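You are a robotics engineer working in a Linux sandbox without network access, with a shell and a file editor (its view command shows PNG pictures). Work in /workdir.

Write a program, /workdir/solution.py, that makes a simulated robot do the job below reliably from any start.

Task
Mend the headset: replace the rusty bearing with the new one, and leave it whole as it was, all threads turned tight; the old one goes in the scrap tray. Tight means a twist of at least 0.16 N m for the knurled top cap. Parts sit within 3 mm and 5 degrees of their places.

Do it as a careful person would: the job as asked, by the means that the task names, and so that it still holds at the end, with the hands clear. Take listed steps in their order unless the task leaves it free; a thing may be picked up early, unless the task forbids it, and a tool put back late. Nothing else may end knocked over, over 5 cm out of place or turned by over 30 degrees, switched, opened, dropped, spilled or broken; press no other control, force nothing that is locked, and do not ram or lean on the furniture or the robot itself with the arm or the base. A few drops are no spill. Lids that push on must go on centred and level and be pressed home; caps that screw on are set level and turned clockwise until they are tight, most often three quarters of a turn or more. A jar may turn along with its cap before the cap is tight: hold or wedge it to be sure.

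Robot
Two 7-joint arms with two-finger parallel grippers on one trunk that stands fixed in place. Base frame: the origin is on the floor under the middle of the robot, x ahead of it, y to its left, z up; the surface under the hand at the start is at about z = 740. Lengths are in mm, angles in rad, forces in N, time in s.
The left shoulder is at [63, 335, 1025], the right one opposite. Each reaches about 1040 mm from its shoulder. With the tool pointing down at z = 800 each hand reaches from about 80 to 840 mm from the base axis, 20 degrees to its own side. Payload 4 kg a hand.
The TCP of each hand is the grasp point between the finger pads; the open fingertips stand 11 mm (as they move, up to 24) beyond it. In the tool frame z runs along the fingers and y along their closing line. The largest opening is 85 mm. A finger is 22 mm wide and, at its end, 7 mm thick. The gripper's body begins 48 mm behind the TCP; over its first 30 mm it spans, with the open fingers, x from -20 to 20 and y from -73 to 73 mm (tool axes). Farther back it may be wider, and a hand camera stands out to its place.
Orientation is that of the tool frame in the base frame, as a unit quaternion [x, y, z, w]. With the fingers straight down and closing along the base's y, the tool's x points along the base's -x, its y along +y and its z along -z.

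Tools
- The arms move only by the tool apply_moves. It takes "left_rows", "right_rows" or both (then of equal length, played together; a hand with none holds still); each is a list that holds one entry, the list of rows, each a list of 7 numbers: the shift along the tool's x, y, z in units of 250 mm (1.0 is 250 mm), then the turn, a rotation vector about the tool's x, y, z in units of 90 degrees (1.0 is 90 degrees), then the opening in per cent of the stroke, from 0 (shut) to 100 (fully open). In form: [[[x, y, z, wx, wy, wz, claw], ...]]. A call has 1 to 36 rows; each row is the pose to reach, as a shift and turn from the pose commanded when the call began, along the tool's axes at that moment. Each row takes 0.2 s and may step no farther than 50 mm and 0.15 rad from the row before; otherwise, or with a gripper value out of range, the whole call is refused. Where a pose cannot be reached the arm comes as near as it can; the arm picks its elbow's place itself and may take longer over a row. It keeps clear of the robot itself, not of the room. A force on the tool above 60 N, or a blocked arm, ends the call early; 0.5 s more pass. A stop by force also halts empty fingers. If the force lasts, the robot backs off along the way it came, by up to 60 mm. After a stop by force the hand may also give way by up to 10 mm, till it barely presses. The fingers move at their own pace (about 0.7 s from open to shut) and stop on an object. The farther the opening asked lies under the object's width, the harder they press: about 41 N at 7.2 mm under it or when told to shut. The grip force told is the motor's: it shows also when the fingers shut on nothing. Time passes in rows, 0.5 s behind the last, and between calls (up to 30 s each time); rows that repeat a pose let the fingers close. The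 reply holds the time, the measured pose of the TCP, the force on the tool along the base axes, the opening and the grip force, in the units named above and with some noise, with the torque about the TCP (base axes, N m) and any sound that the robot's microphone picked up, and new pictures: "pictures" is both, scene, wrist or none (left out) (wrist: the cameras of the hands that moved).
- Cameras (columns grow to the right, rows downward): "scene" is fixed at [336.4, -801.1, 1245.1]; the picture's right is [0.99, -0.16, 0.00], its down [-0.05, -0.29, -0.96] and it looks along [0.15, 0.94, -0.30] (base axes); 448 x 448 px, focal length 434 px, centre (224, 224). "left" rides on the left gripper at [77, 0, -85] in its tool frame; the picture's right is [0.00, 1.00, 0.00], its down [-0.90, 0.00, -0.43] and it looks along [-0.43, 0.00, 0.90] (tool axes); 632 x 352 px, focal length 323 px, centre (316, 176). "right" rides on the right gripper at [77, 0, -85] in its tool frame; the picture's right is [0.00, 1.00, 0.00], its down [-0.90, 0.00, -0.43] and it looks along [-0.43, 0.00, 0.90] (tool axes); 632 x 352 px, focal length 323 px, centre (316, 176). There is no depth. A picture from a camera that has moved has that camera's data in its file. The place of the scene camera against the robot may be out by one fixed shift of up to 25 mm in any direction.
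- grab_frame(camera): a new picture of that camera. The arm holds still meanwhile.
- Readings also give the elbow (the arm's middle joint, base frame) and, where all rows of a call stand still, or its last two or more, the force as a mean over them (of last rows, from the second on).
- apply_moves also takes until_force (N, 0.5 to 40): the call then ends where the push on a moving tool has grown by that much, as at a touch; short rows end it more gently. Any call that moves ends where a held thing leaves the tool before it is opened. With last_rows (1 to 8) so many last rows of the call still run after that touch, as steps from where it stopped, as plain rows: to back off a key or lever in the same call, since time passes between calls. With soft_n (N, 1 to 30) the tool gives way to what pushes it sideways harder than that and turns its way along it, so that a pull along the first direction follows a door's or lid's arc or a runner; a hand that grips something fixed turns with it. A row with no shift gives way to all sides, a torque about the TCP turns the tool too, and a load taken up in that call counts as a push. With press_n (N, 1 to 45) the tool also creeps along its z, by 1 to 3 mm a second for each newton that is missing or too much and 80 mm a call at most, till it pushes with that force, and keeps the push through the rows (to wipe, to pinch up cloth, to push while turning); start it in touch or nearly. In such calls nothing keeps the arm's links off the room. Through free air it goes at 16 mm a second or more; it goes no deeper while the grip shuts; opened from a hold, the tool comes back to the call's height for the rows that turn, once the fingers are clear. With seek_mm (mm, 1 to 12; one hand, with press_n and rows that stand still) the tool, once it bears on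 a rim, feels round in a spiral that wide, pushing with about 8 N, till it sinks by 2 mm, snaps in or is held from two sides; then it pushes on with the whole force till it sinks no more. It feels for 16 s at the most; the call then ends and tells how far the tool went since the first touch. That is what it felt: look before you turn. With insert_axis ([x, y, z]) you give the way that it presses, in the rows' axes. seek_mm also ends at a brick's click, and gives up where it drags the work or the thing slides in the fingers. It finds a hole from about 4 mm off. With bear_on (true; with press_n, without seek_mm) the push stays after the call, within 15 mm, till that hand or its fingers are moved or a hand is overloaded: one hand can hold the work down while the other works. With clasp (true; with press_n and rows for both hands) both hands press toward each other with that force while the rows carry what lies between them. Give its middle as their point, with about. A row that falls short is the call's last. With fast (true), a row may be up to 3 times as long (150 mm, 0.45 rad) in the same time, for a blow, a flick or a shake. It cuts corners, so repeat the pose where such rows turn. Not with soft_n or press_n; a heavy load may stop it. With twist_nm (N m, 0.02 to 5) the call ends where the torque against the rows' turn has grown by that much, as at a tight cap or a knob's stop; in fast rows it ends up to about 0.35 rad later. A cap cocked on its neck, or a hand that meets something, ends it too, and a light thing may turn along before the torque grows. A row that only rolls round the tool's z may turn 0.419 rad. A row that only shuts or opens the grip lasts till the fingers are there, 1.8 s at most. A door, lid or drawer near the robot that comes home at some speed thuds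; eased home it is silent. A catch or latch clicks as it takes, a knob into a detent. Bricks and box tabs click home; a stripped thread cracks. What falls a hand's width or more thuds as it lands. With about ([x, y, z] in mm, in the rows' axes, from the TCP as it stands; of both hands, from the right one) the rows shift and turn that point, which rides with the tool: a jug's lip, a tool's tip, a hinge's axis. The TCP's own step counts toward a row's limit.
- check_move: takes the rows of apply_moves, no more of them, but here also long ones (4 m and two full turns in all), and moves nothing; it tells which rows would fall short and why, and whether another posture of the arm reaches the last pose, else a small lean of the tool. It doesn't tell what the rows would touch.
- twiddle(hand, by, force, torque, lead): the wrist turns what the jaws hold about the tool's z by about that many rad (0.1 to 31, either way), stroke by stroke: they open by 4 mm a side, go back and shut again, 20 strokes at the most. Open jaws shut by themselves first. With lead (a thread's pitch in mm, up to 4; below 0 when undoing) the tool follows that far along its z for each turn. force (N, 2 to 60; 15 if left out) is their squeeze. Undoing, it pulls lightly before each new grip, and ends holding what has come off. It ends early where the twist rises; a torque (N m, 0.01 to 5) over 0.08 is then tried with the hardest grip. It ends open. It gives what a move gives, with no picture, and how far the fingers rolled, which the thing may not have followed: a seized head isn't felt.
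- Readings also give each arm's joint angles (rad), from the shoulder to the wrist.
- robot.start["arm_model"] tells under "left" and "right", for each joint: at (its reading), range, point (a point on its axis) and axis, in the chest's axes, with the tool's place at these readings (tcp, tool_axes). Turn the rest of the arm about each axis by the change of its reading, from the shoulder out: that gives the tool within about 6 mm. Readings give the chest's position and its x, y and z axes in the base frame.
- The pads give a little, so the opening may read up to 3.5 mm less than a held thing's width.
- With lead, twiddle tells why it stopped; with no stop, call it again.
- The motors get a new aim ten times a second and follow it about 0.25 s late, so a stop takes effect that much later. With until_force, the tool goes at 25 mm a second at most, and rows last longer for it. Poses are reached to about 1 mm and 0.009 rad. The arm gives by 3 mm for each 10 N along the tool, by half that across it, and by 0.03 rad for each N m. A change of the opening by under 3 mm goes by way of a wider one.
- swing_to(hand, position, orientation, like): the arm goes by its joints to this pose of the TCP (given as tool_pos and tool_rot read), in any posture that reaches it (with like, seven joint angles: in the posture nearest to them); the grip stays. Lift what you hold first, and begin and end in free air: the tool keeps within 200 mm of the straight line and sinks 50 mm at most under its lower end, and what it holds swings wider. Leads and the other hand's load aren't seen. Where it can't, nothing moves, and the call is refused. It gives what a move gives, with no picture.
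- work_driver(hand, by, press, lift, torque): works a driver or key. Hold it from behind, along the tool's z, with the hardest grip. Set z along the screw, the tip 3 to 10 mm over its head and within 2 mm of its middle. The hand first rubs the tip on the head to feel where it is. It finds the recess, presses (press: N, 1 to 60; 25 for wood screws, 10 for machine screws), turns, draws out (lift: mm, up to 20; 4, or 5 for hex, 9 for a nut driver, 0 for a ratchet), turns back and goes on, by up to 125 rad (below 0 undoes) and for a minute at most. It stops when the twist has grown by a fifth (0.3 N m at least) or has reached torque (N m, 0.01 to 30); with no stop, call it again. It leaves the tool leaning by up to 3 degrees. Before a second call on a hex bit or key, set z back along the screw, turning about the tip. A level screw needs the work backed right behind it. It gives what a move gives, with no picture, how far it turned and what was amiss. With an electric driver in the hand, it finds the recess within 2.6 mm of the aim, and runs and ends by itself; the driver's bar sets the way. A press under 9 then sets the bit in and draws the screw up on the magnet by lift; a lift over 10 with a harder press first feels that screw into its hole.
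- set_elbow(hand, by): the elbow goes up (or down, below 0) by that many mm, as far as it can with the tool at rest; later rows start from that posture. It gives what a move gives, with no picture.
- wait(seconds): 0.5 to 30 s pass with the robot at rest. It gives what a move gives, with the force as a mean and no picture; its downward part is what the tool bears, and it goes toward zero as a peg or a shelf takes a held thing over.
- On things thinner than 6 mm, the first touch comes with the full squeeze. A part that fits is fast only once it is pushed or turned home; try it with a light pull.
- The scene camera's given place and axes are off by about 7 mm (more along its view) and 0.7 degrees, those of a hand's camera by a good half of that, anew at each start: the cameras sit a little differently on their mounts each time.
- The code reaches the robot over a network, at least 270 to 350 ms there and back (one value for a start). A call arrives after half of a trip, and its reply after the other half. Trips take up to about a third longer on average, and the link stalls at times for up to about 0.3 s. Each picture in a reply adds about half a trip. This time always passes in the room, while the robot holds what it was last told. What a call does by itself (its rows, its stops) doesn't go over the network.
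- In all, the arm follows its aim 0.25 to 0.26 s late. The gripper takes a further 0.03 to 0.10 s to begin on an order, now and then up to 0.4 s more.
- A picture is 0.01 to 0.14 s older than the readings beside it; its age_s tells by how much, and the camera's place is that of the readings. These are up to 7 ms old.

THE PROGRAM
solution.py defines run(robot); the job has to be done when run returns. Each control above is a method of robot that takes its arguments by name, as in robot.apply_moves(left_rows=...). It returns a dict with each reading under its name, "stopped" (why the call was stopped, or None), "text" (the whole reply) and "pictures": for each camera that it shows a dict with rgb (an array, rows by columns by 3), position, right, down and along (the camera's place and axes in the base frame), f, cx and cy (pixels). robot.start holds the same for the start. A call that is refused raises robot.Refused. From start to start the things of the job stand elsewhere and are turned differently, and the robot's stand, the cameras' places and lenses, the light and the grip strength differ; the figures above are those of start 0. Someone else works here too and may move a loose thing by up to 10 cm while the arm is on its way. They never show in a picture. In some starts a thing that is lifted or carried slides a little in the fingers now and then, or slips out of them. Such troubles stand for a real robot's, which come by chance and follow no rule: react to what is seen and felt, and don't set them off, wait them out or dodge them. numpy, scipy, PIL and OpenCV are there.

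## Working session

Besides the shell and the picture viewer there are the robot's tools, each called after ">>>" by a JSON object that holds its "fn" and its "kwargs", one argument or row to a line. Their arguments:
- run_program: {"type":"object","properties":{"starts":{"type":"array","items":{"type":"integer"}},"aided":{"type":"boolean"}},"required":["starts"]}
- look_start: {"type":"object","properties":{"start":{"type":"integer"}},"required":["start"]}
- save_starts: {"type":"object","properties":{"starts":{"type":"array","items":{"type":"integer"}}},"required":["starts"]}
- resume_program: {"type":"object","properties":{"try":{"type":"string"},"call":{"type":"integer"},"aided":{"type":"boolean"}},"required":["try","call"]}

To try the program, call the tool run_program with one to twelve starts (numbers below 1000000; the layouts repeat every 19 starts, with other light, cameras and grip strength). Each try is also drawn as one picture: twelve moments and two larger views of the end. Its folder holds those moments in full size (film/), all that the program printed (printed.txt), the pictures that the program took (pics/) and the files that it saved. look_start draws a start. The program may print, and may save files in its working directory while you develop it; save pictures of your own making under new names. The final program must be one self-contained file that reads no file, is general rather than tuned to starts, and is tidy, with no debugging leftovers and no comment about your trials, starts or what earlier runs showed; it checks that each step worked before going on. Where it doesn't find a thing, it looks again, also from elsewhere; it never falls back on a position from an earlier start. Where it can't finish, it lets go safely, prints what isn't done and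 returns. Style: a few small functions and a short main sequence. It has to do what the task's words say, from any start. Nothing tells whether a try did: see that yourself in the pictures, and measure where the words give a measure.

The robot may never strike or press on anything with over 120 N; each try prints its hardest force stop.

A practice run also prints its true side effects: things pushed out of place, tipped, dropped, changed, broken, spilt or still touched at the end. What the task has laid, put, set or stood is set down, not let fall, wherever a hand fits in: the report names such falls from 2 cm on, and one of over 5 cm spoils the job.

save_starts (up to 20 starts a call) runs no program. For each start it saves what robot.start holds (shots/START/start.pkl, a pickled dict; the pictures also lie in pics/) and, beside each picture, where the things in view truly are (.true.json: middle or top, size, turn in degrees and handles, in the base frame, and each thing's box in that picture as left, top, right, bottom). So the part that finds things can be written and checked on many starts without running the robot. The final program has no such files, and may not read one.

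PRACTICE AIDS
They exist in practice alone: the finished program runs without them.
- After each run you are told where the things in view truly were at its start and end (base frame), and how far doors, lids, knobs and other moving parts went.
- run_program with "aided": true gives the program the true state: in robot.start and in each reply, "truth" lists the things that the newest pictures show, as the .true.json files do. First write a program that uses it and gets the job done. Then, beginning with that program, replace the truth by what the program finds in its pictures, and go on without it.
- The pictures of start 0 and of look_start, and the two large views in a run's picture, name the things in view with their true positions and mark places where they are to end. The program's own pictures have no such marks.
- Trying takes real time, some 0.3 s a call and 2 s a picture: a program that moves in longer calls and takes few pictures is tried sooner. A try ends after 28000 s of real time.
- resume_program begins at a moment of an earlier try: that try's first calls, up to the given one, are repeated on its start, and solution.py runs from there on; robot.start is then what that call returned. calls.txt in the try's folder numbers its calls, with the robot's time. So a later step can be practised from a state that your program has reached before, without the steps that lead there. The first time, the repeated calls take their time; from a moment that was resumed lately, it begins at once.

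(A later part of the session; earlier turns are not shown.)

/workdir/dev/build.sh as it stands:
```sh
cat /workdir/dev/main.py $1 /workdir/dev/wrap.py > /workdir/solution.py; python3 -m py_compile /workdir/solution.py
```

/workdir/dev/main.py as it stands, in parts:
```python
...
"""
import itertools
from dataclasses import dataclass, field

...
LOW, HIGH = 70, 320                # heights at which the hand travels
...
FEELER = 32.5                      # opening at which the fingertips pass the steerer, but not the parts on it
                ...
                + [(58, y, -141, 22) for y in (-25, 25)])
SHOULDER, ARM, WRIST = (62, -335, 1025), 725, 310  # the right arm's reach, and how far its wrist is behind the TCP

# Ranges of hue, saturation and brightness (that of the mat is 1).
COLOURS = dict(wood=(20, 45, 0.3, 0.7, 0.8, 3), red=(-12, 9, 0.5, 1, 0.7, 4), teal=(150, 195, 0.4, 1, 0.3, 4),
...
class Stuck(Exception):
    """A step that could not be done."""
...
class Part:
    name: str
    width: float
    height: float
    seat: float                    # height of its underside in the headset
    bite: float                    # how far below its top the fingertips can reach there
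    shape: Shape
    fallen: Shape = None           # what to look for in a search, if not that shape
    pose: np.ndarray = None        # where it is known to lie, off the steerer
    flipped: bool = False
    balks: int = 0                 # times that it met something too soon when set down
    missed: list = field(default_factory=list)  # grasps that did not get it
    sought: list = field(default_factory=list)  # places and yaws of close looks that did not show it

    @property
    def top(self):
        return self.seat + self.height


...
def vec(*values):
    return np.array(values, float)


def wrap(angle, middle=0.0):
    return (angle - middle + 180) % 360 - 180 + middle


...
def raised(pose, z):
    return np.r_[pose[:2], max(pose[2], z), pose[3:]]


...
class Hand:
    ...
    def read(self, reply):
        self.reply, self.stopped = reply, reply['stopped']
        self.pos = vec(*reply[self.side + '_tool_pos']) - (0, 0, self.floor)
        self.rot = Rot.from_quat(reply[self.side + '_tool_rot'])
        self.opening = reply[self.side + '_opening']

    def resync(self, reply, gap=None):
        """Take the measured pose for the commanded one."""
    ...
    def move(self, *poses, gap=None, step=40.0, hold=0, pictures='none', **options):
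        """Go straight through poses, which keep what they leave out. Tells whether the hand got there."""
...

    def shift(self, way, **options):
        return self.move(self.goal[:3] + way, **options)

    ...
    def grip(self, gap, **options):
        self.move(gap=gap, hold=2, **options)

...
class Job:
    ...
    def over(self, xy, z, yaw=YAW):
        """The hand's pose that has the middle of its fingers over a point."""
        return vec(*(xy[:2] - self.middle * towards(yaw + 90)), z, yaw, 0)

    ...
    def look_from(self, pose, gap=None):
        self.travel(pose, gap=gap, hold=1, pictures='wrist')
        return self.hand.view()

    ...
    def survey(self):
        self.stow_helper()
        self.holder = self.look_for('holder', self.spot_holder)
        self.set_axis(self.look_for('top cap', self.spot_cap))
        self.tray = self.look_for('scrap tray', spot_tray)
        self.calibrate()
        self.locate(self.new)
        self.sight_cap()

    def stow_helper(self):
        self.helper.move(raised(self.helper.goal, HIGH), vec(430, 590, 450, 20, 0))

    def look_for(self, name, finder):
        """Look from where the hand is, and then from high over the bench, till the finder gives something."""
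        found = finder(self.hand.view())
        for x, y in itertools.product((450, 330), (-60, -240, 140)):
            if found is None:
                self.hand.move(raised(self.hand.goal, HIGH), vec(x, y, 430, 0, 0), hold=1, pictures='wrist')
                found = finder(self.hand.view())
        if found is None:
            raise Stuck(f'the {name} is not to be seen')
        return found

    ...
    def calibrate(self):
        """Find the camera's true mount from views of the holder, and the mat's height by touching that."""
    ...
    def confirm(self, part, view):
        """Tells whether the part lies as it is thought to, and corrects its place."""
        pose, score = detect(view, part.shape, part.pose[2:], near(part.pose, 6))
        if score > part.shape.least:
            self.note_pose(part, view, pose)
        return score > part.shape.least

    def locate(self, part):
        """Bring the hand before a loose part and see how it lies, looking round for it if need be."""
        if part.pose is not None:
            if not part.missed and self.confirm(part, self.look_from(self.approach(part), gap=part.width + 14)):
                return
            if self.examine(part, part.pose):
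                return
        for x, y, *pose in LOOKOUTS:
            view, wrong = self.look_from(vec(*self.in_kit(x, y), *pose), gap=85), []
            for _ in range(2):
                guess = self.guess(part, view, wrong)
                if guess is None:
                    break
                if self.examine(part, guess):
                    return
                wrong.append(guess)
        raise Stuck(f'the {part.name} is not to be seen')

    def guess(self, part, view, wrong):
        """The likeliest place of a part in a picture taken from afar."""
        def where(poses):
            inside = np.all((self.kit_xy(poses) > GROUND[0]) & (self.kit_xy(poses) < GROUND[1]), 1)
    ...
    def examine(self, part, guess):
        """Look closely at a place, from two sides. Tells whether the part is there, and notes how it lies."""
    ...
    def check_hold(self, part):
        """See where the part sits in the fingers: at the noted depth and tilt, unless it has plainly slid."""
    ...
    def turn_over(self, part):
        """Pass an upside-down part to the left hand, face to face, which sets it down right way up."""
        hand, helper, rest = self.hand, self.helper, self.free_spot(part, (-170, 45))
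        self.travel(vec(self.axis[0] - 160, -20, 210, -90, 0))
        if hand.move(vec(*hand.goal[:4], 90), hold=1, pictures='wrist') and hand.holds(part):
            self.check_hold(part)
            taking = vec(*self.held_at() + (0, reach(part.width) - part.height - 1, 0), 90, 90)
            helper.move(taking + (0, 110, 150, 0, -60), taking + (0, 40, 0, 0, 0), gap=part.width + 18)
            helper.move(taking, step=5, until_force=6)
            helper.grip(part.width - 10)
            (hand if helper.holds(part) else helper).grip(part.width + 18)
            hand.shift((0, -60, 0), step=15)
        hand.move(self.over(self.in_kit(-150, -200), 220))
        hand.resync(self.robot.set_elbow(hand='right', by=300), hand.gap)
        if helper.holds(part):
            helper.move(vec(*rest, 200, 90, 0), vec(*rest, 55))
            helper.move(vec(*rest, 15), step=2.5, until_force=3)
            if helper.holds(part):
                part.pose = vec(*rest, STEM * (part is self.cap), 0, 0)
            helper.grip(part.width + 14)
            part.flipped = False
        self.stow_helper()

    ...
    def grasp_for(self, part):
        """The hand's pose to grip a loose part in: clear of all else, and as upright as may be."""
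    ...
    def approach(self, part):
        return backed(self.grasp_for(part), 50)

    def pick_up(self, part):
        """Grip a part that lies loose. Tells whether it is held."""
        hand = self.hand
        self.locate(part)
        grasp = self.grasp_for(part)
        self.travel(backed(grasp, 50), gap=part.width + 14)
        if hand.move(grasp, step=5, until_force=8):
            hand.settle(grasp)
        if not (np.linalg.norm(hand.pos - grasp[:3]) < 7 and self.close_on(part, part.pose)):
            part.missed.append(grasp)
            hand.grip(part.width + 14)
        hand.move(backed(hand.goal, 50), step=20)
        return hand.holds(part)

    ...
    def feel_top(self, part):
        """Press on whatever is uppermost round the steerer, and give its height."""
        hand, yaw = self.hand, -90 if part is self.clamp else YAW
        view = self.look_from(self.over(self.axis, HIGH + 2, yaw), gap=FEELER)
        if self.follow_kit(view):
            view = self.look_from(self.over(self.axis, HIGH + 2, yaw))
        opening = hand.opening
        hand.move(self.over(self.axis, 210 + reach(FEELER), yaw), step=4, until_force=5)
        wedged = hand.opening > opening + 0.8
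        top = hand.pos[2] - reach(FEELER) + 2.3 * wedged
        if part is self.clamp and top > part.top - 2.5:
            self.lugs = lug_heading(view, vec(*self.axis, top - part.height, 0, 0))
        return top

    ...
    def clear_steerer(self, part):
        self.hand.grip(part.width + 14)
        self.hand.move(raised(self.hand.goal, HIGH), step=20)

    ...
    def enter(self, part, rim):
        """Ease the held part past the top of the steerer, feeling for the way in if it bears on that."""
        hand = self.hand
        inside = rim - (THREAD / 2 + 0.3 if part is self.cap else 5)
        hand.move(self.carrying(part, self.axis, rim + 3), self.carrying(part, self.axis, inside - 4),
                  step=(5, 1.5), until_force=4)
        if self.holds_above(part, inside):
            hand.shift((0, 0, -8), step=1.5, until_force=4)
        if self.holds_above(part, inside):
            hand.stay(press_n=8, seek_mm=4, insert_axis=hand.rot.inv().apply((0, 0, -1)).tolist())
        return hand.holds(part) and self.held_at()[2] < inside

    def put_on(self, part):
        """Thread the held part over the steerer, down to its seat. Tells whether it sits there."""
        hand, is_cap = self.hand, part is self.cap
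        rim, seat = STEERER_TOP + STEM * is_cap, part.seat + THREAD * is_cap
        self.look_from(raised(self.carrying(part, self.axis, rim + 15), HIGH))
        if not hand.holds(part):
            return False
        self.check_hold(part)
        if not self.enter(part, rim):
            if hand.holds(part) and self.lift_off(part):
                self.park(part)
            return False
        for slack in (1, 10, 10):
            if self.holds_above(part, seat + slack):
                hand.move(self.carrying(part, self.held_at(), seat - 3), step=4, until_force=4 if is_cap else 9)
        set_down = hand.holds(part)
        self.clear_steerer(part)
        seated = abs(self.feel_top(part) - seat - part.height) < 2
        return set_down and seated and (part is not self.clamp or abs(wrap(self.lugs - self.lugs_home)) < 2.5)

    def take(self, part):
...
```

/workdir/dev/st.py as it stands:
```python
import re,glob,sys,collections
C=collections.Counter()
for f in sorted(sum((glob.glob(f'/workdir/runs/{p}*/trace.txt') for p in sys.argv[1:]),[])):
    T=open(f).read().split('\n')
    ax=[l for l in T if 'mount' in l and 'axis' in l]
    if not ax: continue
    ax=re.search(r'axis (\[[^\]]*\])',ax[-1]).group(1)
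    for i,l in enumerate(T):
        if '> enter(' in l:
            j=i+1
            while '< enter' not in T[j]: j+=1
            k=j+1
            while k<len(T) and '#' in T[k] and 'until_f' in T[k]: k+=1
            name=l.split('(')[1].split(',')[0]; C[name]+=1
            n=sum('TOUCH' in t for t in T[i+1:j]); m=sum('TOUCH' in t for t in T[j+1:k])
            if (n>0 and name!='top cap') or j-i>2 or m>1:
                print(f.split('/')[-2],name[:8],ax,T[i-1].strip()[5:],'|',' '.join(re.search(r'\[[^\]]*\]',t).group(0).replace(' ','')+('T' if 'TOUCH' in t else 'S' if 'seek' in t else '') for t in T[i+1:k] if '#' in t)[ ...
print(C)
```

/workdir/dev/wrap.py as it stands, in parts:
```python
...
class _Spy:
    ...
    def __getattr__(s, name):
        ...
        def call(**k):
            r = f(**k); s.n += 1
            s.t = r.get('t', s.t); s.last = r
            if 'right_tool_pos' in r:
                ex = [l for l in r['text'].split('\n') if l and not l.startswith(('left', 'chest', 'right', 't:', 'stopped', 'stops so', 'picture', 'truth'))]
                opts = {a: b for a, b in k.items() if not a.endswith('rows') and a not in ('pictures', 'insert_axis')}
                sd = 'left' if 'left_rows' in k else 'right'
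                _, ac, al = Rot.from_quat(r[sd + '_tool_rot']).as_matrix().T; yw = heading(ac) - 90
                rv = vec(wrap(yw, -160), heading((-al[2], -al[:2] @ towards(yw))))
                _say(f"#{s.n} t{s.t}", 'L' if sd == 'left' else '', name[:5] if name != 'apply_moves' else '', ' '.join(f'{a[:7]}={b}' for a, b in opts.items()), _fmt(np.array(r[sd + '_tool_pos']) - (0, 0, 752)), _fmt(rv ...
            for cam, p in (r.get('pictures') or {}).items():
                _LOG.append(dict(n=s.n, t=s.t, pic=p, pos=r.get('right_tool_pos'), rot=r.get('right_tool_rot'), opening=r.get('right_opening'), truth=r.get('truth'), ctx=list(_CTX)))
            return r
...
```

```bash
cd /workdir && python3 dev/st.py 028 029 030 031 032 | cut -c1-260
```

```text
028_start23 dust cov [600.1, -38.8] [0.4, 0.2, 16.7] tilt 0.00 | [600.4,-38.1,287.3]T [598.9,-38.1,285.2]T [599.9,-38.5,284.0]T [601.0,-38.8,242.5]
028_start23 clamp [600.1, -38.8] [0.2, -1.1, 22.9] tilt 0.00 | [600.4,-39.4,297.0]T [600.9,-39.3,290.0] [600.4,-39.8,278.8]
028_start23 top cap [600.1, -38.8] [-0.5, -0.1, 19.9] tilt 0.00 | [598.4,-37.7,305.4]T [598.8,-37.5,305.2]T [599.9,-38.8,301.1]S
028_start39 compress [551.7, -140.0] [-0.0, -0.3, 23.1] tilt 0.00 | [552.7,-139.6,296.8]T [552.4,-139.6,296.6]T [553.5,-140.9,247.0]S
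028_start39 dust cov [551.7, -140.0] [1.7, -1.2, 14.9] tilt 0.00 | [552.9,-140.5,281.1] [552.9,-140.8,278.9]T [552.9,-140.8,278.5]T [553.4,-141.1,277.1]T
028_start39 orange s [551.7, -140.0] [-0.6, -0.4, 23.0] tilt 0.00 | [552.4,-139.8,296.3]T [551.8,-140.2,289.5] [551.9,-140.2,268.5]
028_start43 clamp [650.3, -139.9] [0.5, -0.6, 23.0] tilt 0.00 | [650.5,-140.8,296.9]T [650.9,-140.3,297.1]T [650.7,-140.9,278.8]S
028_start59 dust cov [549.9, -88.7] [-0.0, 0.3, 16.8] tilt 0.00 | [550.1,-88.9,286.6]T [550.1,-89.0,241.9]
028_start59 gold spa [549.9, -88.7] [-0.1, 0.4, 23.0] tilt 0.00 | [550.3,-89.1,296.1]T [550.3,-89.4,289.3] [550.4,-89.3,258.7]
029_start35 dust cov [501.1, 9.7] [-1.1, -0.9, 16.6] tilt 0.00 | [498.6,11.4,286.4]T [499.5,10.6,284.2]T [499.0,10.7,284.6]T [499.9,10.6,283.7]T
031_start8 orange s [500.3, -39.7] [0.5, -0.6, 23.0] tilt 0.00 | [500.6,-39.1,296.2]T [500.4,-39.9,288.9] [500.7,-39.7,268.7]
031_start8 clamp [500.3, -39.7] [1.1, -0.7, 23.0] tilt 0.00 | [501.2,-40.5,297.4]T [501.1,-40.8,297.2]T [500.8,-41.3,278.8]S
032_start101 compress [499.7, -39.1] [-0.7, -0.4, 23.3] tilt 0.00 | [499.2,-38.1,297.8]T [498.7,-38.5,296.8]T [502.1,-39.7,292.1]S [500.7,-39.2,287.1]T [501.1,-39.5,246.8]
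032_start101 gold spa [499.7, -39.1] [0.5, -0.2, 23.2] tilt 0.00 | [500.6,-39.9,296.2]T [500.4,-39.7,296.1]T [501.5,-39.6,258.6]S
032_start101 orange s [499.7, -39.1] [-0.6, -0.2, 23.3] tilt 0.00 | [500.5,-38.5,296.8]T [500.3,-38.3,296.9]T [500.0,-39.2,268.3]S
032_start102 gold spa [650.3, -90.0] [0.1, -0.9, 23.4] tilt 0.00 | [651.2,-89.6,296.5]T [651.2,-89.5,296.1]T [651.6,-90.4,258.6]S
032_start103 compress [500.4, -38.8] [-0.8, 0.3, 23.2] tilt 0.00 | [500.4,-38.8,296.3]T [500.3,-38.7,288.8] [500.3,-39.1,247.0]
032_start103 orange s [500.4, -38.8] [0.7, 0.2, 23.6] tilt 0.00 | [501.1,-39.1,296.6]T [501.2,-39.3,289.3] [501.2,-39.3,268.9]
032_start103 clamp [500.4, -38.8] [-0.3, -0.8, 23.2] tilt 0.00 | [501.2,-39.1,296.3]T [501.1,-38.7,296.5]T [501.2,-39.1,278.7]S
032_start104 gold spa [500.8, -40.5] [1.0, -1.1, 23.3] tilt 0.00 | [502.4,-39.9,296.7]T [502.3,-40.0,289.3] [502.5,-39.9,259.2]
032_start104 clamp [500.8, -40.5] [-0.7, -0.4, 22.9] tilt 0.00 | [501.0,-40.3,296.3]T [501.0,-40.5,288.7] [501.1,-40.6,278.6]
032_start105 clamp [501.7, 10.8] [-1.2, 0.6, 23.1] tilt 0.00 | [501.1,11.2,296.9]T [501.0,11.3,297.0]T [500.7,10.9,278.7]S
032_start106 dust cov [500.5, -40.5] [-0.4, -1.4, 16.4] tilt 0.00 | [501.3,-40.0,286.3]T [501.2,-39.4,240.9]
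032_start106 clamp [500.5, -40.5] [0.8, -0.2, 23.2] tilt 0.00 | [501.3,-41.5,296.9]T [501.7,-41.9,297.0]T [501.1,-42.1,278.6]S
032_start107 compress [650.6, -89.0] [-1.0, 0.4, 23.4] tilt 0.00 | [649.7,-89.0,296.6]T [649.8,-89.3,295.4]T [650.8,-89.6,247.2]S
032_start107 clamp [650.6, -89.0] [-0.4, -0.4, 23.3] tilt 0.00 | [651.4,-88.8,297.6]T [650.9,-89.4,297.2]T [650.4,-89.9,279.2]S
032_start109 dust cov [601.6, -40.1] [0.9, -0.3, 15.9] tilt 0.00 | [602.2,-39.9,286.8]T [602.4,-39.9,286.8]T [599.6,-40.3,277.2]S [600.7,-40.4,242.2]
032_start111 dust cov [500.8, 11.4] [1.3, 0.7, 17.2] tilt 0.00 | [502.1,10.0,286.0]T [502.3,10.3,242.0]
032_start111 gold spa [500.8, 11.4] [0.4, 0.6, 23.2] tilt 0.00 | [501.1,11.0,296.7]T [501.0,11.1,296.9]T [501.1,10.6,259.1]S
032_start111 clamp [500.8, 11.4] [0.4, -0.5, 23.2] tilt 0.00 | [501.3,10.0,297.4]T [501.4,10.0,297.0]T [501.3,9.8,278.8]S
032_start112 compress [651.7, -90.1] [-0.9, -0.2, 23.2] tilt 0.00 | [651.9,-90.0,294.9]T [651.6,-89.8,295.1]T [656.1,-89.9,290.5]S [656.1,-91.2,256.3]T
032_start112 compress [651.7, -90.1] [-2.3, -0.0, 25.0] tilt -16.50 | [652.2,-90.1,319.3] [652.1,-90.2,319.5] [652.1,-90.2,319.5] [651.6,-90.0,312.1] [651.4,-90.2,285.1]S [653.8,-91.1,269.7] [653.8,-91.1,269.5] [653.9,-9
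Counter({'compression ring': 19, 'new bearing': 18, 'dust cover': 18, 'clamp': 18, 'gold spacer': 17, 'orange spacer': 17, 'top cap': 16})
```

```bash
cd /workdir && cp dev/main.py dev/v6a.py && python3 - <<'E'
s=open('dev/main.py').read()
def rep(a,b):
    global s
    assert s.count(a)==1,(a,s.count(a))
    s=s.replace(a,b)
rep("""SHOULDER, ARM, WRIST = (62, -335, 1025), 725, 310  # the right arm's reach, and how far its wrist is behind the TCP
""","""SHOULDER, ARM, WRIST = (62, -335, 1025), 725, 310  # the right arm's reach, and how far its wrist is behind the TCP
POSTURE = [0, 0.5, -0.5, 1.2, 0.3, 1.7, 2]         # joint angles far from the stops, in rad
""")
rep("""    def shift(self, way, **options):""","""    def stand_by(self, pose):
        \"\"\"Rise to a pose in free air, and there undo a half turn of the shoulder, which would run it into its stop.\"\"\"
        self.move(raised(self.goal, HIGH), pose)
        reply, side = self.reply, self.side
        if reply[side + '_joint angles'][1] < 0:
            self.resync(self.robot.swing_to(hand=side, position=reply[side + '_tool_pos'],
                                            orientation=reply[side + '_tool_rot'], like=POSTURE), self.gap)

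    def shift(self, way, **options):""")
rep("""        self.helper.move(raised(self.helper.goal, HIGH), vec(430, 590, 450, 20, 0))""","""        self.helper.stand_by(vec(430, 590, 450, 20, 0))""")
rep("""        self.tray = self.look_for('scrap tray', spot_tray)
        self.calibrate()
        self.locate(self.new)
""","""        self.tray = self.look_for('scrap tray', spot_tray)
        self.hand.stand_by(vec(470, -170, 430, 0, 0))
        self.calibrate()
        while not self.locate(self.new):
            print('Looking again for the new bearing.')
""")
rep("""        for x, y in itertools.product((450, 330), (-60, -240, 140)):""","""        for x, y in ((450, -60), (450, -240), (450, 140), (330, 140), (330, -60)):""")
rep('''        """Bring the hand before a loose part and see how it lies, looking round for it if need be."""
        if part.pose is not None:
            if not part.missed and self.confirm(part, self.look_from(self.approach(part), gap=part.width + 14)):
                return
            if self.examine(part, part.pose):
                return
''','''        """See how a loose part lies, looking round for it if need be. Tells whether it was found."""
        if part.pose is not None:
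            if not part.missed and self.confirm(part, self.look_from(self.approach(part), gap=part.width + 14)):
                return True
            if self.examine(part, part.pose):
                return True
''')
rep("""                if self.examine(part, guess):
                    return
                wrong.append(guess)
        raise Stuck(f'the {part.name} is not to be seen')
""","""                if self.examine(part, guess):
                    return True
                wrong.append(guess)
        part.searches += 1
        if part.searches == 3:
            raise Stuck(f'the {part.name} is not to be seen')
        return False
""")
rep("""    balks: int = 0                 # times that it met something too soon when set down
""","""    balks: int = 0                 # times that it met something too soon when set down
    searches: int = 0              # times that it was sought everywhere in vain
""")
rep("""        self.locate(part)
        grasp = self.grasp_for(part)
""","""        if not self.locate(part):
            return False
        grasp = self.grasp_for(part)
""")
rep("""            view = self.look_from(self.over(self.axis, HIGH + 2, yaw))
        opening = hand.opening
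""","""            view = self.look_from(self.over(self.axis, HIGH + 2, yaw))
        if abs(hand.opening - FEELER) > 1.2:
            hand.grip(FEELER + 15)
            hand.grip(FEELER)
        opening = hand.opening
""")
rep("seek_mm=4","seek_mm=2.5")
rep("""        self.check_hold(part)
        if not self.enter(part, rim):
""","""        self.check_hold(part)
        if abs(self.held_tilt) > 5:
            return False
        if not self.enter(part, rim):
""")
rep("""        seated = abs(self.feel_top(part) - seat - part.height) < 2
""","""        seated = abs(self.feel_top(part) - seat - part.height) < 2
        self.clear_steerer(part)
""")
open('dev/main.py','w').write(s)
w=open('dev/wrap.py').read()
w=w.replace("""'op', r[sd + '_opening'],""","""'op', r[sd + '_opening'], 'j1', r[sd + '_joint angles'][0],""")
open('dev/wrap.py','w').write(w)
E
sh dev/build.sh; python3 -c "
for n in range(113,200): print((n,n%19),end=' ')"
```

```text
(113, 18) (114, 0) (115, 1) (116, 2) (117, 3) (118, 4) (119, 5) (120, 6) (121, 7) (122, 8) (123, 9) (124, 10) (125, 11) (126, 12) (127, 13) (128, 14) (129, 15) (130, 16) (131, 17) (132, 18) (133, 0) (134, 1) (135, 2) (136, 3) (137, 4) (138, 5) (139, 6) (140, 7) (141, 8) (142, 9) (143, 10) (144, 11) (145, 12) (146, 13) (147, 14) (148, 15) (149, 16) (150, 17) (151, 18) (152, 0) (153, 1) (154, 2) (155, 3) (156, 4) (157, 5) (158, 6) (159, 7) (160, 8) (161, 9) (162, 10) (163, 11) (164, 12) (165, 13) (166, 14) (167, 15) (168, 16) (169, 17) (170, 18) (171, 0) (172, 1) (173, 2) (174, 3) (175, 4) (176, 5) (177, 6) (178, 7) (179, 8) (180, 9) (181, 10) (182, 11) (183, 12) (184, 13) (185, 14) (186, 15) (187, 16) (188, 17) (189, 18) (190, 0) (191, 1) (192, 2) (193, 3) (194, 4) (195, 5) (196, 6) (197, 7) (198, 8) (199, 9) 
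```

```bash
cd /workdir && python3 - <<'E'
s=open('dev/main.py').read()
a="""            self.resync(self.robot.swing_to(hand=side, position=reply[side + '_tool_pos'],
                                            orientation=reply[side + '_tool_rot'], like=POSTURE), self.gap)
"""
b="""            with contextlib.suppress(self.robot.Refused):
                self.resync(self.robot.swing_to(hand=side, position=reply[side + '_tool_pos'],
                                                orientation=reply[side + '_tool_rot'], like=POSTURE), self.gap)
"""
assert a in s
s=s.replace(a,b).replace("import itertools\n","import contextlib\nimport itertools\n")
open('dev/main.py','w').write(s)
E
sh dev/build.sh; cp dev/main.py dev/v6.py
```

```text
(no output)
```

>>> {"fn": "run_program", "kwargs": {
  "starts": [110,113,114,115,116,117,119,121,126,129,131,148]
}}

```text
start 110: the program ran to its end; ended at 933 s after 270 calls; force stops 0; side effects: none; picture: runs/035_start110/film.png
truly, at the start (base frame, mm): new bearing middle [366.0, -320.0, 765.0], turned -90.0 degrees; black dust cover middle [551.0, -189.0, 982.0], turned -90.0 degrees; gold steerer spacer middle [551.0, -189.0, 993.0], turned -90.0 degrees; orange steerer spacer middle [551.0, -189.0, 1003.0], turned -90.0 degrees; teal collar clamp middle [551.0, -183.0, 1019.0], turned -90.0 degrees; knurled top cap middle [551.0, -189.0, 1031.0], turned -90.0 degrees; rusty bearing middle [551.0, -189.0, 972.0], turned -90.0 degrees; scrap tray top [381.0, 150.0, 756.0], turned 90.0 degrees; purple scooter frame middle [551.0, 113.0, 890.0], turned -90.0 degrees; headset kit board middle [466.0, -20.0, 800.0], turned -90.0 degrees; scrap tray middle [381.0, 150.0, 764.0], turned -90.0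 degrees
truly, at the end (base frame, mm): new bearing middle [551.0, -190.0, 972.0], turned -87.0 degrees; black dust cover middle [551.0, -189.0, 982.0], turned -90.0 degrees; gold steerer spacer middle [551.0, -189.0, 993.0], turned -90.0 degrees; orange steerer spacer middle [551.0, -189.0, 1003.0], turned -90.0 degrees; teal collar clamp middle [551.0, -183.0, 1019.0], turned -94.0 degrees; knurled top cap middle [551.0, -189.0, 1031.0], turned -90.0 degrees; rusty bearing middle [372.0, 136.0, 759.0], turned -89.0 degrees; scrap tray top [381.0, 150.0, 756.0], turned 90.0 degrees; purple scooter frame middle [551.0, 113.0, 890.0], turned -90.0 degrees
t 933.1 retries: examine(new bearing)=True examine(clamp)=False examine(clamp)=True

start 113: the program ran to its end; ended at 971 s after 296 calls; force stops 0; side effects: none; picture: runs/035_start113/film.png
truly, at the start (base frame, mm): new bearing middle [416.0, -220.0, 765.0], turned -90.0 degrees; black dust cover middle [601.0, -89.0, 982.0], turned -90.0 degrees; gold steerer spacer middle [601.0, -89.0, 993.0], turned -90.0 degrees; orange steerer spacer middle [601.0, -89.0, 1003.0], turned -90.0 degrees; teal collar clamp middle [601.0, -83.0, 1019.0], turned -90.0 degrees; knurled top cap middle [601.0, -89.0, 1031.0], turned -90.0 degrees; rusty bearing middle [601.0, -89.0, 972.0], turned -90.0 degrees; scrap tray top [431.0, 250.0, 756.0], turned 90.0 degrees; purple scooter frame middle [601.0, 213.0, 890.0], turned -90.0 degrees; scrap tray middle [431.0, 250.0, 764.0], turned -90.0 degrees
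truly, at the end (base frame, mm): new bearing middle [600.0, -90.0, 972.0], turned -88.0 degrees; black dust cover middle [601.0, -89.0, 982.0], turned -89.0 degrees; gold steerer spacer middle [601.0, -89.0, 993.0], turned -87.0 degrees; orange steerer spacer middle [601.0, -90.0, 1003.0], turned -90.0 degrees; teal collar clamp middle [601.0, -84.0, 1019.0], turned -90.0 degrees; knurled top cap middle [601.0, -89.0, 1031.0], turned -96.0 degrees; rusty bearing middle [422.0, 236.0, 759.0], turned 46.0 degrees; scrap tray top [431.0, 250.0, 756.0], turned 90.0 degrees; purple scooter frame middle [601.0, 213.0, 890.0], turned -90.0 degrees
t 971.0 retries: examine(new bearing)=True scrap(rusty bearing)@449 examine(rusty bearing)=True pick_up(compression ring)@553 examine(compression ring)=False examine(compression ring)=True

start 114: the program ran to its end; ended at 969 s after 302 calls; force stops 0; side effects: none; picture: runs/035_start114/film.png
truly, at the start (base frame, mm): new bearing middle [416.0, -220.0, 765.0], turned -90.0 degrees; black dust cover middle [601.0, -89.0, 982.0], turned -90.0 degrees; gold steerer spacer middle [601.0, -89.0, 993.0], turned -90.0 degrees; orange steerer spacer middle [601.0, -89.0, 1003.0], turned -90.0 degrees; teal collar clamp middle [601.0, -83.0, 1019.0], turned -90.0 degrees; knurled top cap middle [601.0, -89.0, 1031.0], turned -90.0 degrees; rusty bearing middle [601.0, -89.0, 972.0], turned -90.0 degrees; scrap tray top [431.0, 250.0, 756.0], turned 90.0 degrees; purple scooter frame middle [601.0, 213.0, 890.0], turned -90.0 degrees; scrap tray middle [431.0, 250.0, 764.0], turned -90.0 degrees
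truly, at the end (base frame, mm): new bearing middle [601.0, -89.0, 972.0], turned -88.0 degrees; black dust cover middle [601.0, -89.0, 982.0], turned -90.0 degrees; gold steerer spacer middle [601.0, -89.0, 993.0], turned -81.0 degrees; orange steerer spacer middle [601.0, -90.0, 1003.0], turned -89.0 degrees; teal collar clamp middle [601.0, -83.0, 1019.0], turned -89.0 degrees; knurled top cap middle [601.0, -89.0, 1031.0], turned 25.0 degrees; rusty bearing middle [421.0, 235.0, 759.0], turned -90.0 degrees; scrap tray top [431.0, 250.0, 756.0], turned 90.0 degrees; purple scooter frame middle [601.0, 213.0, 890.0], turned -90.0 degrees
t 969.3 retries: examine(new bearing)=True put_on(top cap)@685 examine(top cap)=True turn_over(top cap)=None

start 115: the program ran to its end; ended at 847 s after 244 calls; force stops 0; side effects: none; picture: runs/035_start115/film.png
truly, at the start (base frame, mm): new bearing middle [366.0, -270.0, 765.0], turned -90.0 degrees; black dust cover middle [551.0, -139.0, 982.0], turned -90.0 degrees; gold steerer spacer middle [551.0, -139.0, 993.0], turned -90.0 degrees; orange steerer spacer middle [551.0, -139.0, 1003.0], turned -90.0 degrees; teal collar clamp middle [551.0, -133.0, 1019.0], turned -90.0 degrees; knurled top cap middle [551.0, -139.0, 1031.0], turned -90.0 degrees; rusty bearing middle [551.0, -139.0, 972.0], turned -90.0 degrees; scrap tray top [381.0, 200.0, 756.0], turned 90.0 degrees; purple scooter frame middle [551.0, 163.0, 890.0], turned -90.0 degrees; scrap tray middle [381.0, 200.0, 764.0], turned -90.0 degrees; headset kit board middle [466.0, 30.0, 800.0], turned -90.0 degrees
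truly, at the end (base frame, mm): new bearing middle [551.0, -140.0, 972.0], turned -88.0 degrees; black dust cover middle [551.0, -139.0, 982.0], turned -84.0 degrees; gold steerer spacer middle [551.0, -140.0, 993.0], turned -79.0 degrees; orange steerer spacer middle [551.0, -140.0, 1003.0], turned -80.0 degrees; teal collar clamp middle [551.0, -133.0, 1019.0], turned -91.0 degrees; knurled top cap middle [551.0, -140.0, 1031.0], turned -95.0 degrees; rusty bearing middle [372.0, 185.0, 759.0], turned -89.0 degrees; scrap tray top [381.0, 200.0, 756.0], turned 90.0 degrees; purple scooter frame middle [551.0, 163.0, 890.0], turned -90.0 degrees
t 846.6 retries: examine(new bearing)=True

start 116: the program ran to its end; ended at 985 s after 302 calls; force stops 0; side effects: none; picture: runs/035_start116/film.png
truly, at the start (base frame, mm): new bearing middle [366.0, -220.0, 765.0], turned -90.0 degrees; black dust cover middle [551.0, -90.0, 982.0], turned -90.0 degrees; gold steerer spacer middle [551.0, -90.0, 993.0], turned -90.0 degrees; orange steerer spacer middle [551.0, -90.0, 1003.0], turned -90.0 degrees; teal collar clamp middle [551.0, -83.0, 1019.0], turned -90.0 degrees; knurled top cap middle [551.0, -90.0, 1031.0], turned -90.0 degrees; rusty bearing middle [551.0, -90.0, 972.0], turned -90.0 degrees; scrap tray top [381.0, 250.0, 756.0], turned 90.0 degrees; purple scooter frame middle [551.0, 213.0, 890.0], turned -90.0 degrees; scrap tray middle [381.0, 250.0, 764.0], turned -90.0 degrees; headset kit board middle [466.0, 80.0, 800.0], turned -90.0 degrees
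truly, at the end (base frame, mm): new bearing middle [551.0, -90.0, 972.0], turned -86.0 degrees; black dust cover middle [551.0, -90.0, 982.0], turned -89.0 degrees; gold steerer spacer middle [551.0, -90.0, 993.0], turned -88.0 degrees; orange steerer spacer middle [551.0, -90.0, 1003.0], turned -79.0 degrees; teal collar clamp middle [551.0, -84.0, 1019.0], turned -91.0 degrees; knurled top cap middle [551.0, -90.0, 1031.0], turned -91.0 degrees; rusty bearing middle [373.0, 234.0, 759.0], turned -89.0 degrees; scrap tray top [381.0, 250.0, 756.0], turned 90.0 degrees; purple scooter frame middle [551.0, 213.0, 890.0], turned -90.0 degrees
t 984.3 retries: examine(new bearing)=True pick_up(orange spacer)@633 examine(orange spacer)=True pick_up(clamp)@712 examine(clamp)=True

start 117: the program ran to its end; ended at 1148 s after 373 calls; force stops 0; side effects: none; picture: runs/035_start117/film.png
truly, at the start (base frame, mm): new bearing middle [466.0, -220.0, 765.0], turned -90.0 degrees; black dust cover middle [651.0, -89.0, 982.0], turned -90.0 degrees; gold steerer spacer middle [651.0, -89.0, 993.0], turned -90.0 degrees; orange steerer spacer middle [651.0, -89.0, 1003.0], turned -90.0 degrees; teal collar clamp middle [651.0, -83.0, 1019.0], turned -90.0 degrees; knurled top cap middle [651.0, -89.0, 1031.0], turned -90.0 degrees; rusty bearing middle [651.0, -89.0, 972.0], turned -90.0 degrees; scrap tray top [481.0, 250.0, 756.0], turned 90.0 degrees; purple scooter frame middle [651.0, 213.0, 890.0], turned -90.0 degrees
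truly, at the end (base frame, mm): new bearing middle [651.0, -90.0, 972.0], turned -89.0 degrees; black dust cover middle [651.0, -89.0, 982.0], turned -80.0 degrees; gold steerer spacer middle [652.0, -89.0, 993.0], turned -85.0 degrees; orange steerer spacer middle [651.0, -89.0, 1003.0], turned -88.0 degrees; teal collar clamp middle [651.0, -83.0, 1019.0], turned -89.0 degrees; knurled top cap middle [651.0, -89.0, 1031.0], turned -88.0 degrees; rusty bearing middle [473.0, 238.0, 759.0], turned -89.0 degrees; scrap tray top [481.0, 250.0, 756.0], turned 90.0 degrees; purple scooter frame middle [651.0, 213.0, 890.0], turned -90.0 degrees
t 1148.1 retries: examine(new bearing)=True pick_up(compression ring)@529 examine(compression ring)=False examine(compression ring)=True put_on(dust cover)@646 put_on(dust cover)@664 put_on(dust cover)@699 put_on(gold spacer)@795

start 119: the program ran to its end; ended at 1082 s after 343 calls; force stops 0; side effects: none; picture: runs/035_start119/film.png
truly, at the start (base frame, mm): new bearing middle [466.0, -270.0, 765.0], turned -90.0 degrees; black dust cover middle [651.0, -139.0, 982.0], turned -90.0 degrees; gold steerer spacer middle [651.0, -139.0, 993.0], turned -90.0 degrees; orange steerer spacer middle [651.0, -139.0, 1003.0], turned -90.0 degrees; teal collar clamp middle [651.0, -133.0, 1019.0], turned -90.0 degrees; knurled top cap middle [651.0, -139.0, 1031.0], turned -90.0 degrees; rusty bearing middle [651.0, -139.0, 972.0], turned -90.0 degrees; scrap tray top [481.0, 200.0, 756.0], turned 90.0 degrees; purple scooter frame middle [651.0, 163.0, 890.0], turned -90.0 degrees; scrap tray middle [481.0, 200.0, 764.0], turned -90.0 degrees
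truly, at the end (base frame, mm): new bearing middle [651.0, -140.0, 972.0], turned -88.0 degrees; black dust cover middle [651.0, -139.0, 982.0], turned -84.0 degrees; gold steerer spacer middle [651.0, -139.0, 993.0], turned -79.0 degrees; orange steerer spacer middle [651.0, -139.0, 1003.0], turned -87.0 degrees; teal collar clamp middle [651.0, -134.0, 1019.0], turned -91.0 degrees; knurled top cap middle [651.0, -139.0, 1031.0], turned -90.0 degrees; rusty bearing middle [471.0, 187.0, 759.0], turned -86.0 degrees; scrap tray top [481.0, 200.0, 756.0], turned 90.0 degrees; purple scooter frame middle [651.0, 163.0, 890.0], turned -90.0 degrees
t 1081.7 retries: examine(new bearing)=True take_off(rusty bearing)@450 take_off(rusty bearing)@466 pick_up(compression ring)@554 examine(compression ring)=False examine(compression ring)=True put_on(dust cover)@672 put_on(dust cover)@687

start 121: the program ran to its end; ended at 885 s after 267 calls; force stops 0; side effects: none; picture: runs/035_start121/film.png
truly, at the start (base frame, mm): new bearing middle [466.0, -220.0, 765.0], turned -90.0 degrees; black dust cover middle [651.0, -89.0, 982.0], turned -90.0 degrees; gold steerer spacer middle [651.0, -89.0, 993.0], turned -90.0 degrees; orange steerer spacer middle [651.0, -89.0, 1003.0], turned -90.0 degrees; teal collar clamp middle [651.0, -83.0, 1019.0], turned -90.0 degrees; knurled top cap middle [651.0, -89.0, 1031.0], turned -90.0 degrees; rusty bearing middle [651.0, -89.0, 972.0], turned -90.0 degrees; scrap tray top [481.0, 250.0, 756.0], turned 90.0 degrees
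truly, at the end (base frame, mm): new bearing middle [652.0, -90.0, 972.0], turned -88.0 degrees; black dust cover middle [651.0, -89.0, 982.0], turned -88.0 degrees; gold steerer spacer middle [651.0, -89.0, 993.0], turned -88.0 degrees; orange steerer spacer middle [651.0, -89.0, 1003.0], turned -88.0 degrees; teal collar clamp middle [651.0, -83.0, 1019.0], turned -89.0 degrees; knurled top cap middle [651.0, -89.0, 1031.0], turned -88.0 degrees; rusty bearing middle [470.0, 236.0, 759.0], turned -90.0 degrees; scrap tray top [481.0, 250.0, 756.0], turned 90.0 degrees; purple scooter frame middle [651.0, 213.0, 890.0], turned -90.0 degrees
t 884.8 retries: examine(new bearing)=True

start 126: the program ran to its end; ended at 878 s after 267 calls; force stops 0; side effects: none; picture: runs/035_start126/film.png
truly, at the start (base frame, mm): new bearing middle [466.0, -220.0, 765.0], turned -90.0 degrees; black dust cover middle [651.0, -90.0, 982.0], turned -90.0 degrees; gold steerer spacer middle [651.0, -90.0, 993.0], turned -90.0 degrees; orange steerer spacer middle [651.0, -90.0, 1003.0], turned -90.0 degrees; teal collar clamp middle [651.0, -83.0, 1019.0], turned -90.0 degrees; knurled top cap middle [651.0, -90.0, 1031.0], turned -90.0 degrees; rusty bearing middle [651.0, -90.0, 972.0], turned -90.0 degrees; scrap tray top [481.0, 250.0, 756.0], turned 90.0 degrees; purple scooter frame middle [651.0, 213.0, 890.0], turned -90.0 degrees
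truly, at the end (base frame, mm): new bearing middle [651.0, -90.0, 972.0], turned -88.0 degrees; black dust cover middle [651.0, -90.0, 982.0], turned -86.0 degrees; gold steerer spacer middle [651.0, -89.0, 993.0], turned -87.0 degrees; orange steerer spacer middle [651.0, -90.0, 1003.0], turned -89.0 degrees; teal collar clamp middle [651.0, -83.0, 1019.0], turned -91.0 degrees; knurled top cap middle [651.0, -90.0, 1031.0], turned -101.0 degrees; rusty bearing middle [474.0, 236.0, 759.0], turned -90.0 degrees; scrap tray top [481.0, 250.0, 756.0], turned 90.0 degrees; purple scooter frame middle [651.0, 213.0, 890.0], turned -90.0 degrees
t 877.7 retries: examine(new bearing)=True

start 129: the program ran to its end; ended at 960 s after 295 calls; force stops 0; side effects: none; picture: runs/035_start129/film.png
truly, at the start (base frame, mm): new bearing middle [366.0, -320.0, 765.0], turned -90.0 degrees; black dust cover middle [551.0, -189.0, 982.0], turned -90.0 degrees; gold steerer spacer middle [551.0, -189.0, 993.0], turned -90.0 degrees; orange steerer spacer middle [551.0, -189.0, 1003.0], turned -90.0 degrees; teal collar clamp middle [551.0, -183.0, 1019.0], turned -90.0 degrees; knurled top cap middle [551.0, -189.0, 1031.0], turned -90.0 degrees; rusty bearing middle [551.0, -189.0, 972.0], turned -90.0 degrees; scrap tray top [381.0, 150.0, 756.0], turned 90.0 degrees; purple scooter frame middle [551.0, 113.0, 890.0], turned -90.0 degrees; headset kit board middle [466.0, -20.0, 800.0], turned -90.0 degrees; scrap tray middle [381.0, 150.0, 764.0], turned -90.0 degrees
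truly, at the end (base frame, mm): new bearing middle [551.0, -189.0, 972.0], turned -88.0 degrees; black dust cover middle [551.0, -189.0, 982.0], turned -89.0 degrees; gold steerer spacer middle [551.0, -189.0, 993.0], turned -89.0 degrees; orange steerer spacer middle [551.0, -190.0, 1003.0], turned -89.0 degrees; teal collar clamp middle [551.0, -184.0, 1019.0], turned -92.0 degrees; knurled top cap middle [551.0, -190.0, 1031.0], turned -88.0 degrees; rusty bearing middle [373.0, 134.0, 759.0], turned -90.0 degrees; scrap tray top [381.0, 150.0, 756.0], turned 90.0 degrees; purple scooter frame middle [551.0, 113.0, 890.0], turned -90.0 degrees
t 960.1 retries: examine(new bearing)=True put_on(new bearing)@490

start 131: the program ran to its end; ended at 921 s after 267 calls; force stops 0; side effects: none; picture: runs/035_start131/film.png
truly, at the start (base frame, mm): new bearing middle [466.0, -220.0, 765.0], turned -90.0 degrees; black dust cover middle [651.0, -90.0, 982.0], turned -90.0 degrees; gold steerer spacer middle [651.0, -90.0, 993.0], turned -90.0 degrees; teal collar clamp middle [651.0, -83.0, 1019.0], turned -90.0 degrees; knurled top cap middle [651.0, -90.0, 1031.0], turned -90.0 degrees; rusty bearing middle [651.0, -90.0, 972.0], turned -90.0 degrees; scrap tray top [481.0, 250.0, 756.0], turned 90.0 degrees; purple scooter frame middle [651.0, 213.0, 890.0], turned -90.0 degrees
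truly, at the end (base frame, mm): new bearing middle [651.0, -89.0, 972.0], turned -88.0 degrees; black dust cover middle [651.0, -90.0, 982.0], turned -89.0 degrees; gold steerer spacer middle [651.0, -90.0, 993.0], turned -89.0 degrees; orange steerer spacer middle [651.0, -89.0, 1003.0], turned -89.0 degrees; teal collar clamp middle [651.0, -83.0, 1019.0], turned -90.0 degrees; knurled top cap middle [651.0, -90.0, 1031.0], turned -89.0 degrees; rusty bearing middle [472.0, 237.0, 759.0], turned -90.0 degrees; scrap tray top [481.0, 250.0, 756.0], turned 90.0 degrees; purple scooter frame middle [651.0, 213.0, 890.0], turned -90.0 degrees
t 920.5 retries: examine(new bearing)=True

start 148: the program ran to its end; ended at 903 s after 277 calls; force stops 0; side effects: none; picture: runs/035_start148/film.png
truly, at the start (base frame, mm): new bearing middle [366.0, -320.0, 765.0], turned -90.0 degrees; black dust cover middle [551.0, -189.0, 982.0], turned -90.0 degrees; gold steerer spacer middle [551.0, -189.0, 993.0], turned -90.0 degrees; orange steerer spacer middle [551.0, -189.0, 1003.0], turned -90.0 degrees; teal collar clamp middle [551.0, -183.0, 1019.0], turned -90.0 degrees; knurled top cap middle [551.0, -189.0, 1031.0], turned -90.0 degrees; rusty bearing middle [551.0, -189.0, 972.0], turned -90.0 degrees; scrap tray top [381.0, 150.0, 756.0], turned 90.0 degrees; purple scooter frame middle [551.0, 113.0, 890.0], turned -90.0 degrees; scrap tray middle [381.0, 150.0, 764.0], turned -90.0 degrees; headset kit board middle [466.0, -20.0, 800.0], turned -90.0 degrees
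truly, at the end (base frame, mm): new bearing middle [551.0, -190.0, 972.0], turned -88.0 degrees; black dust cover middle [551.0, -189.0, 982.0], turned -89.0 degrees; gold steerer spacer middle [551.0, -190.0, 993.0], turned -79.0 degrees; orange steerer spacer middle [551.0, -189.0, 1003.0], turned -88.0 degrees; teal collar clamp middle [551.0, -183.0, 1019.0], turned -90.0 degrees; knurled top cap middle [551.0, -189.0, 1031.0], turned -91.0 degrees; rusty bearing middle [371.0, 136.0, 759.0], turned -89.0 degrees; scrap tray top [381.0, 150.0, 756.0], turned 90.0 degrees; purple scooter frame middle [551.0, 113.0, 890.0], turned -90.0 degrees
t 903.0 retries: examine(new bearing)=True
```

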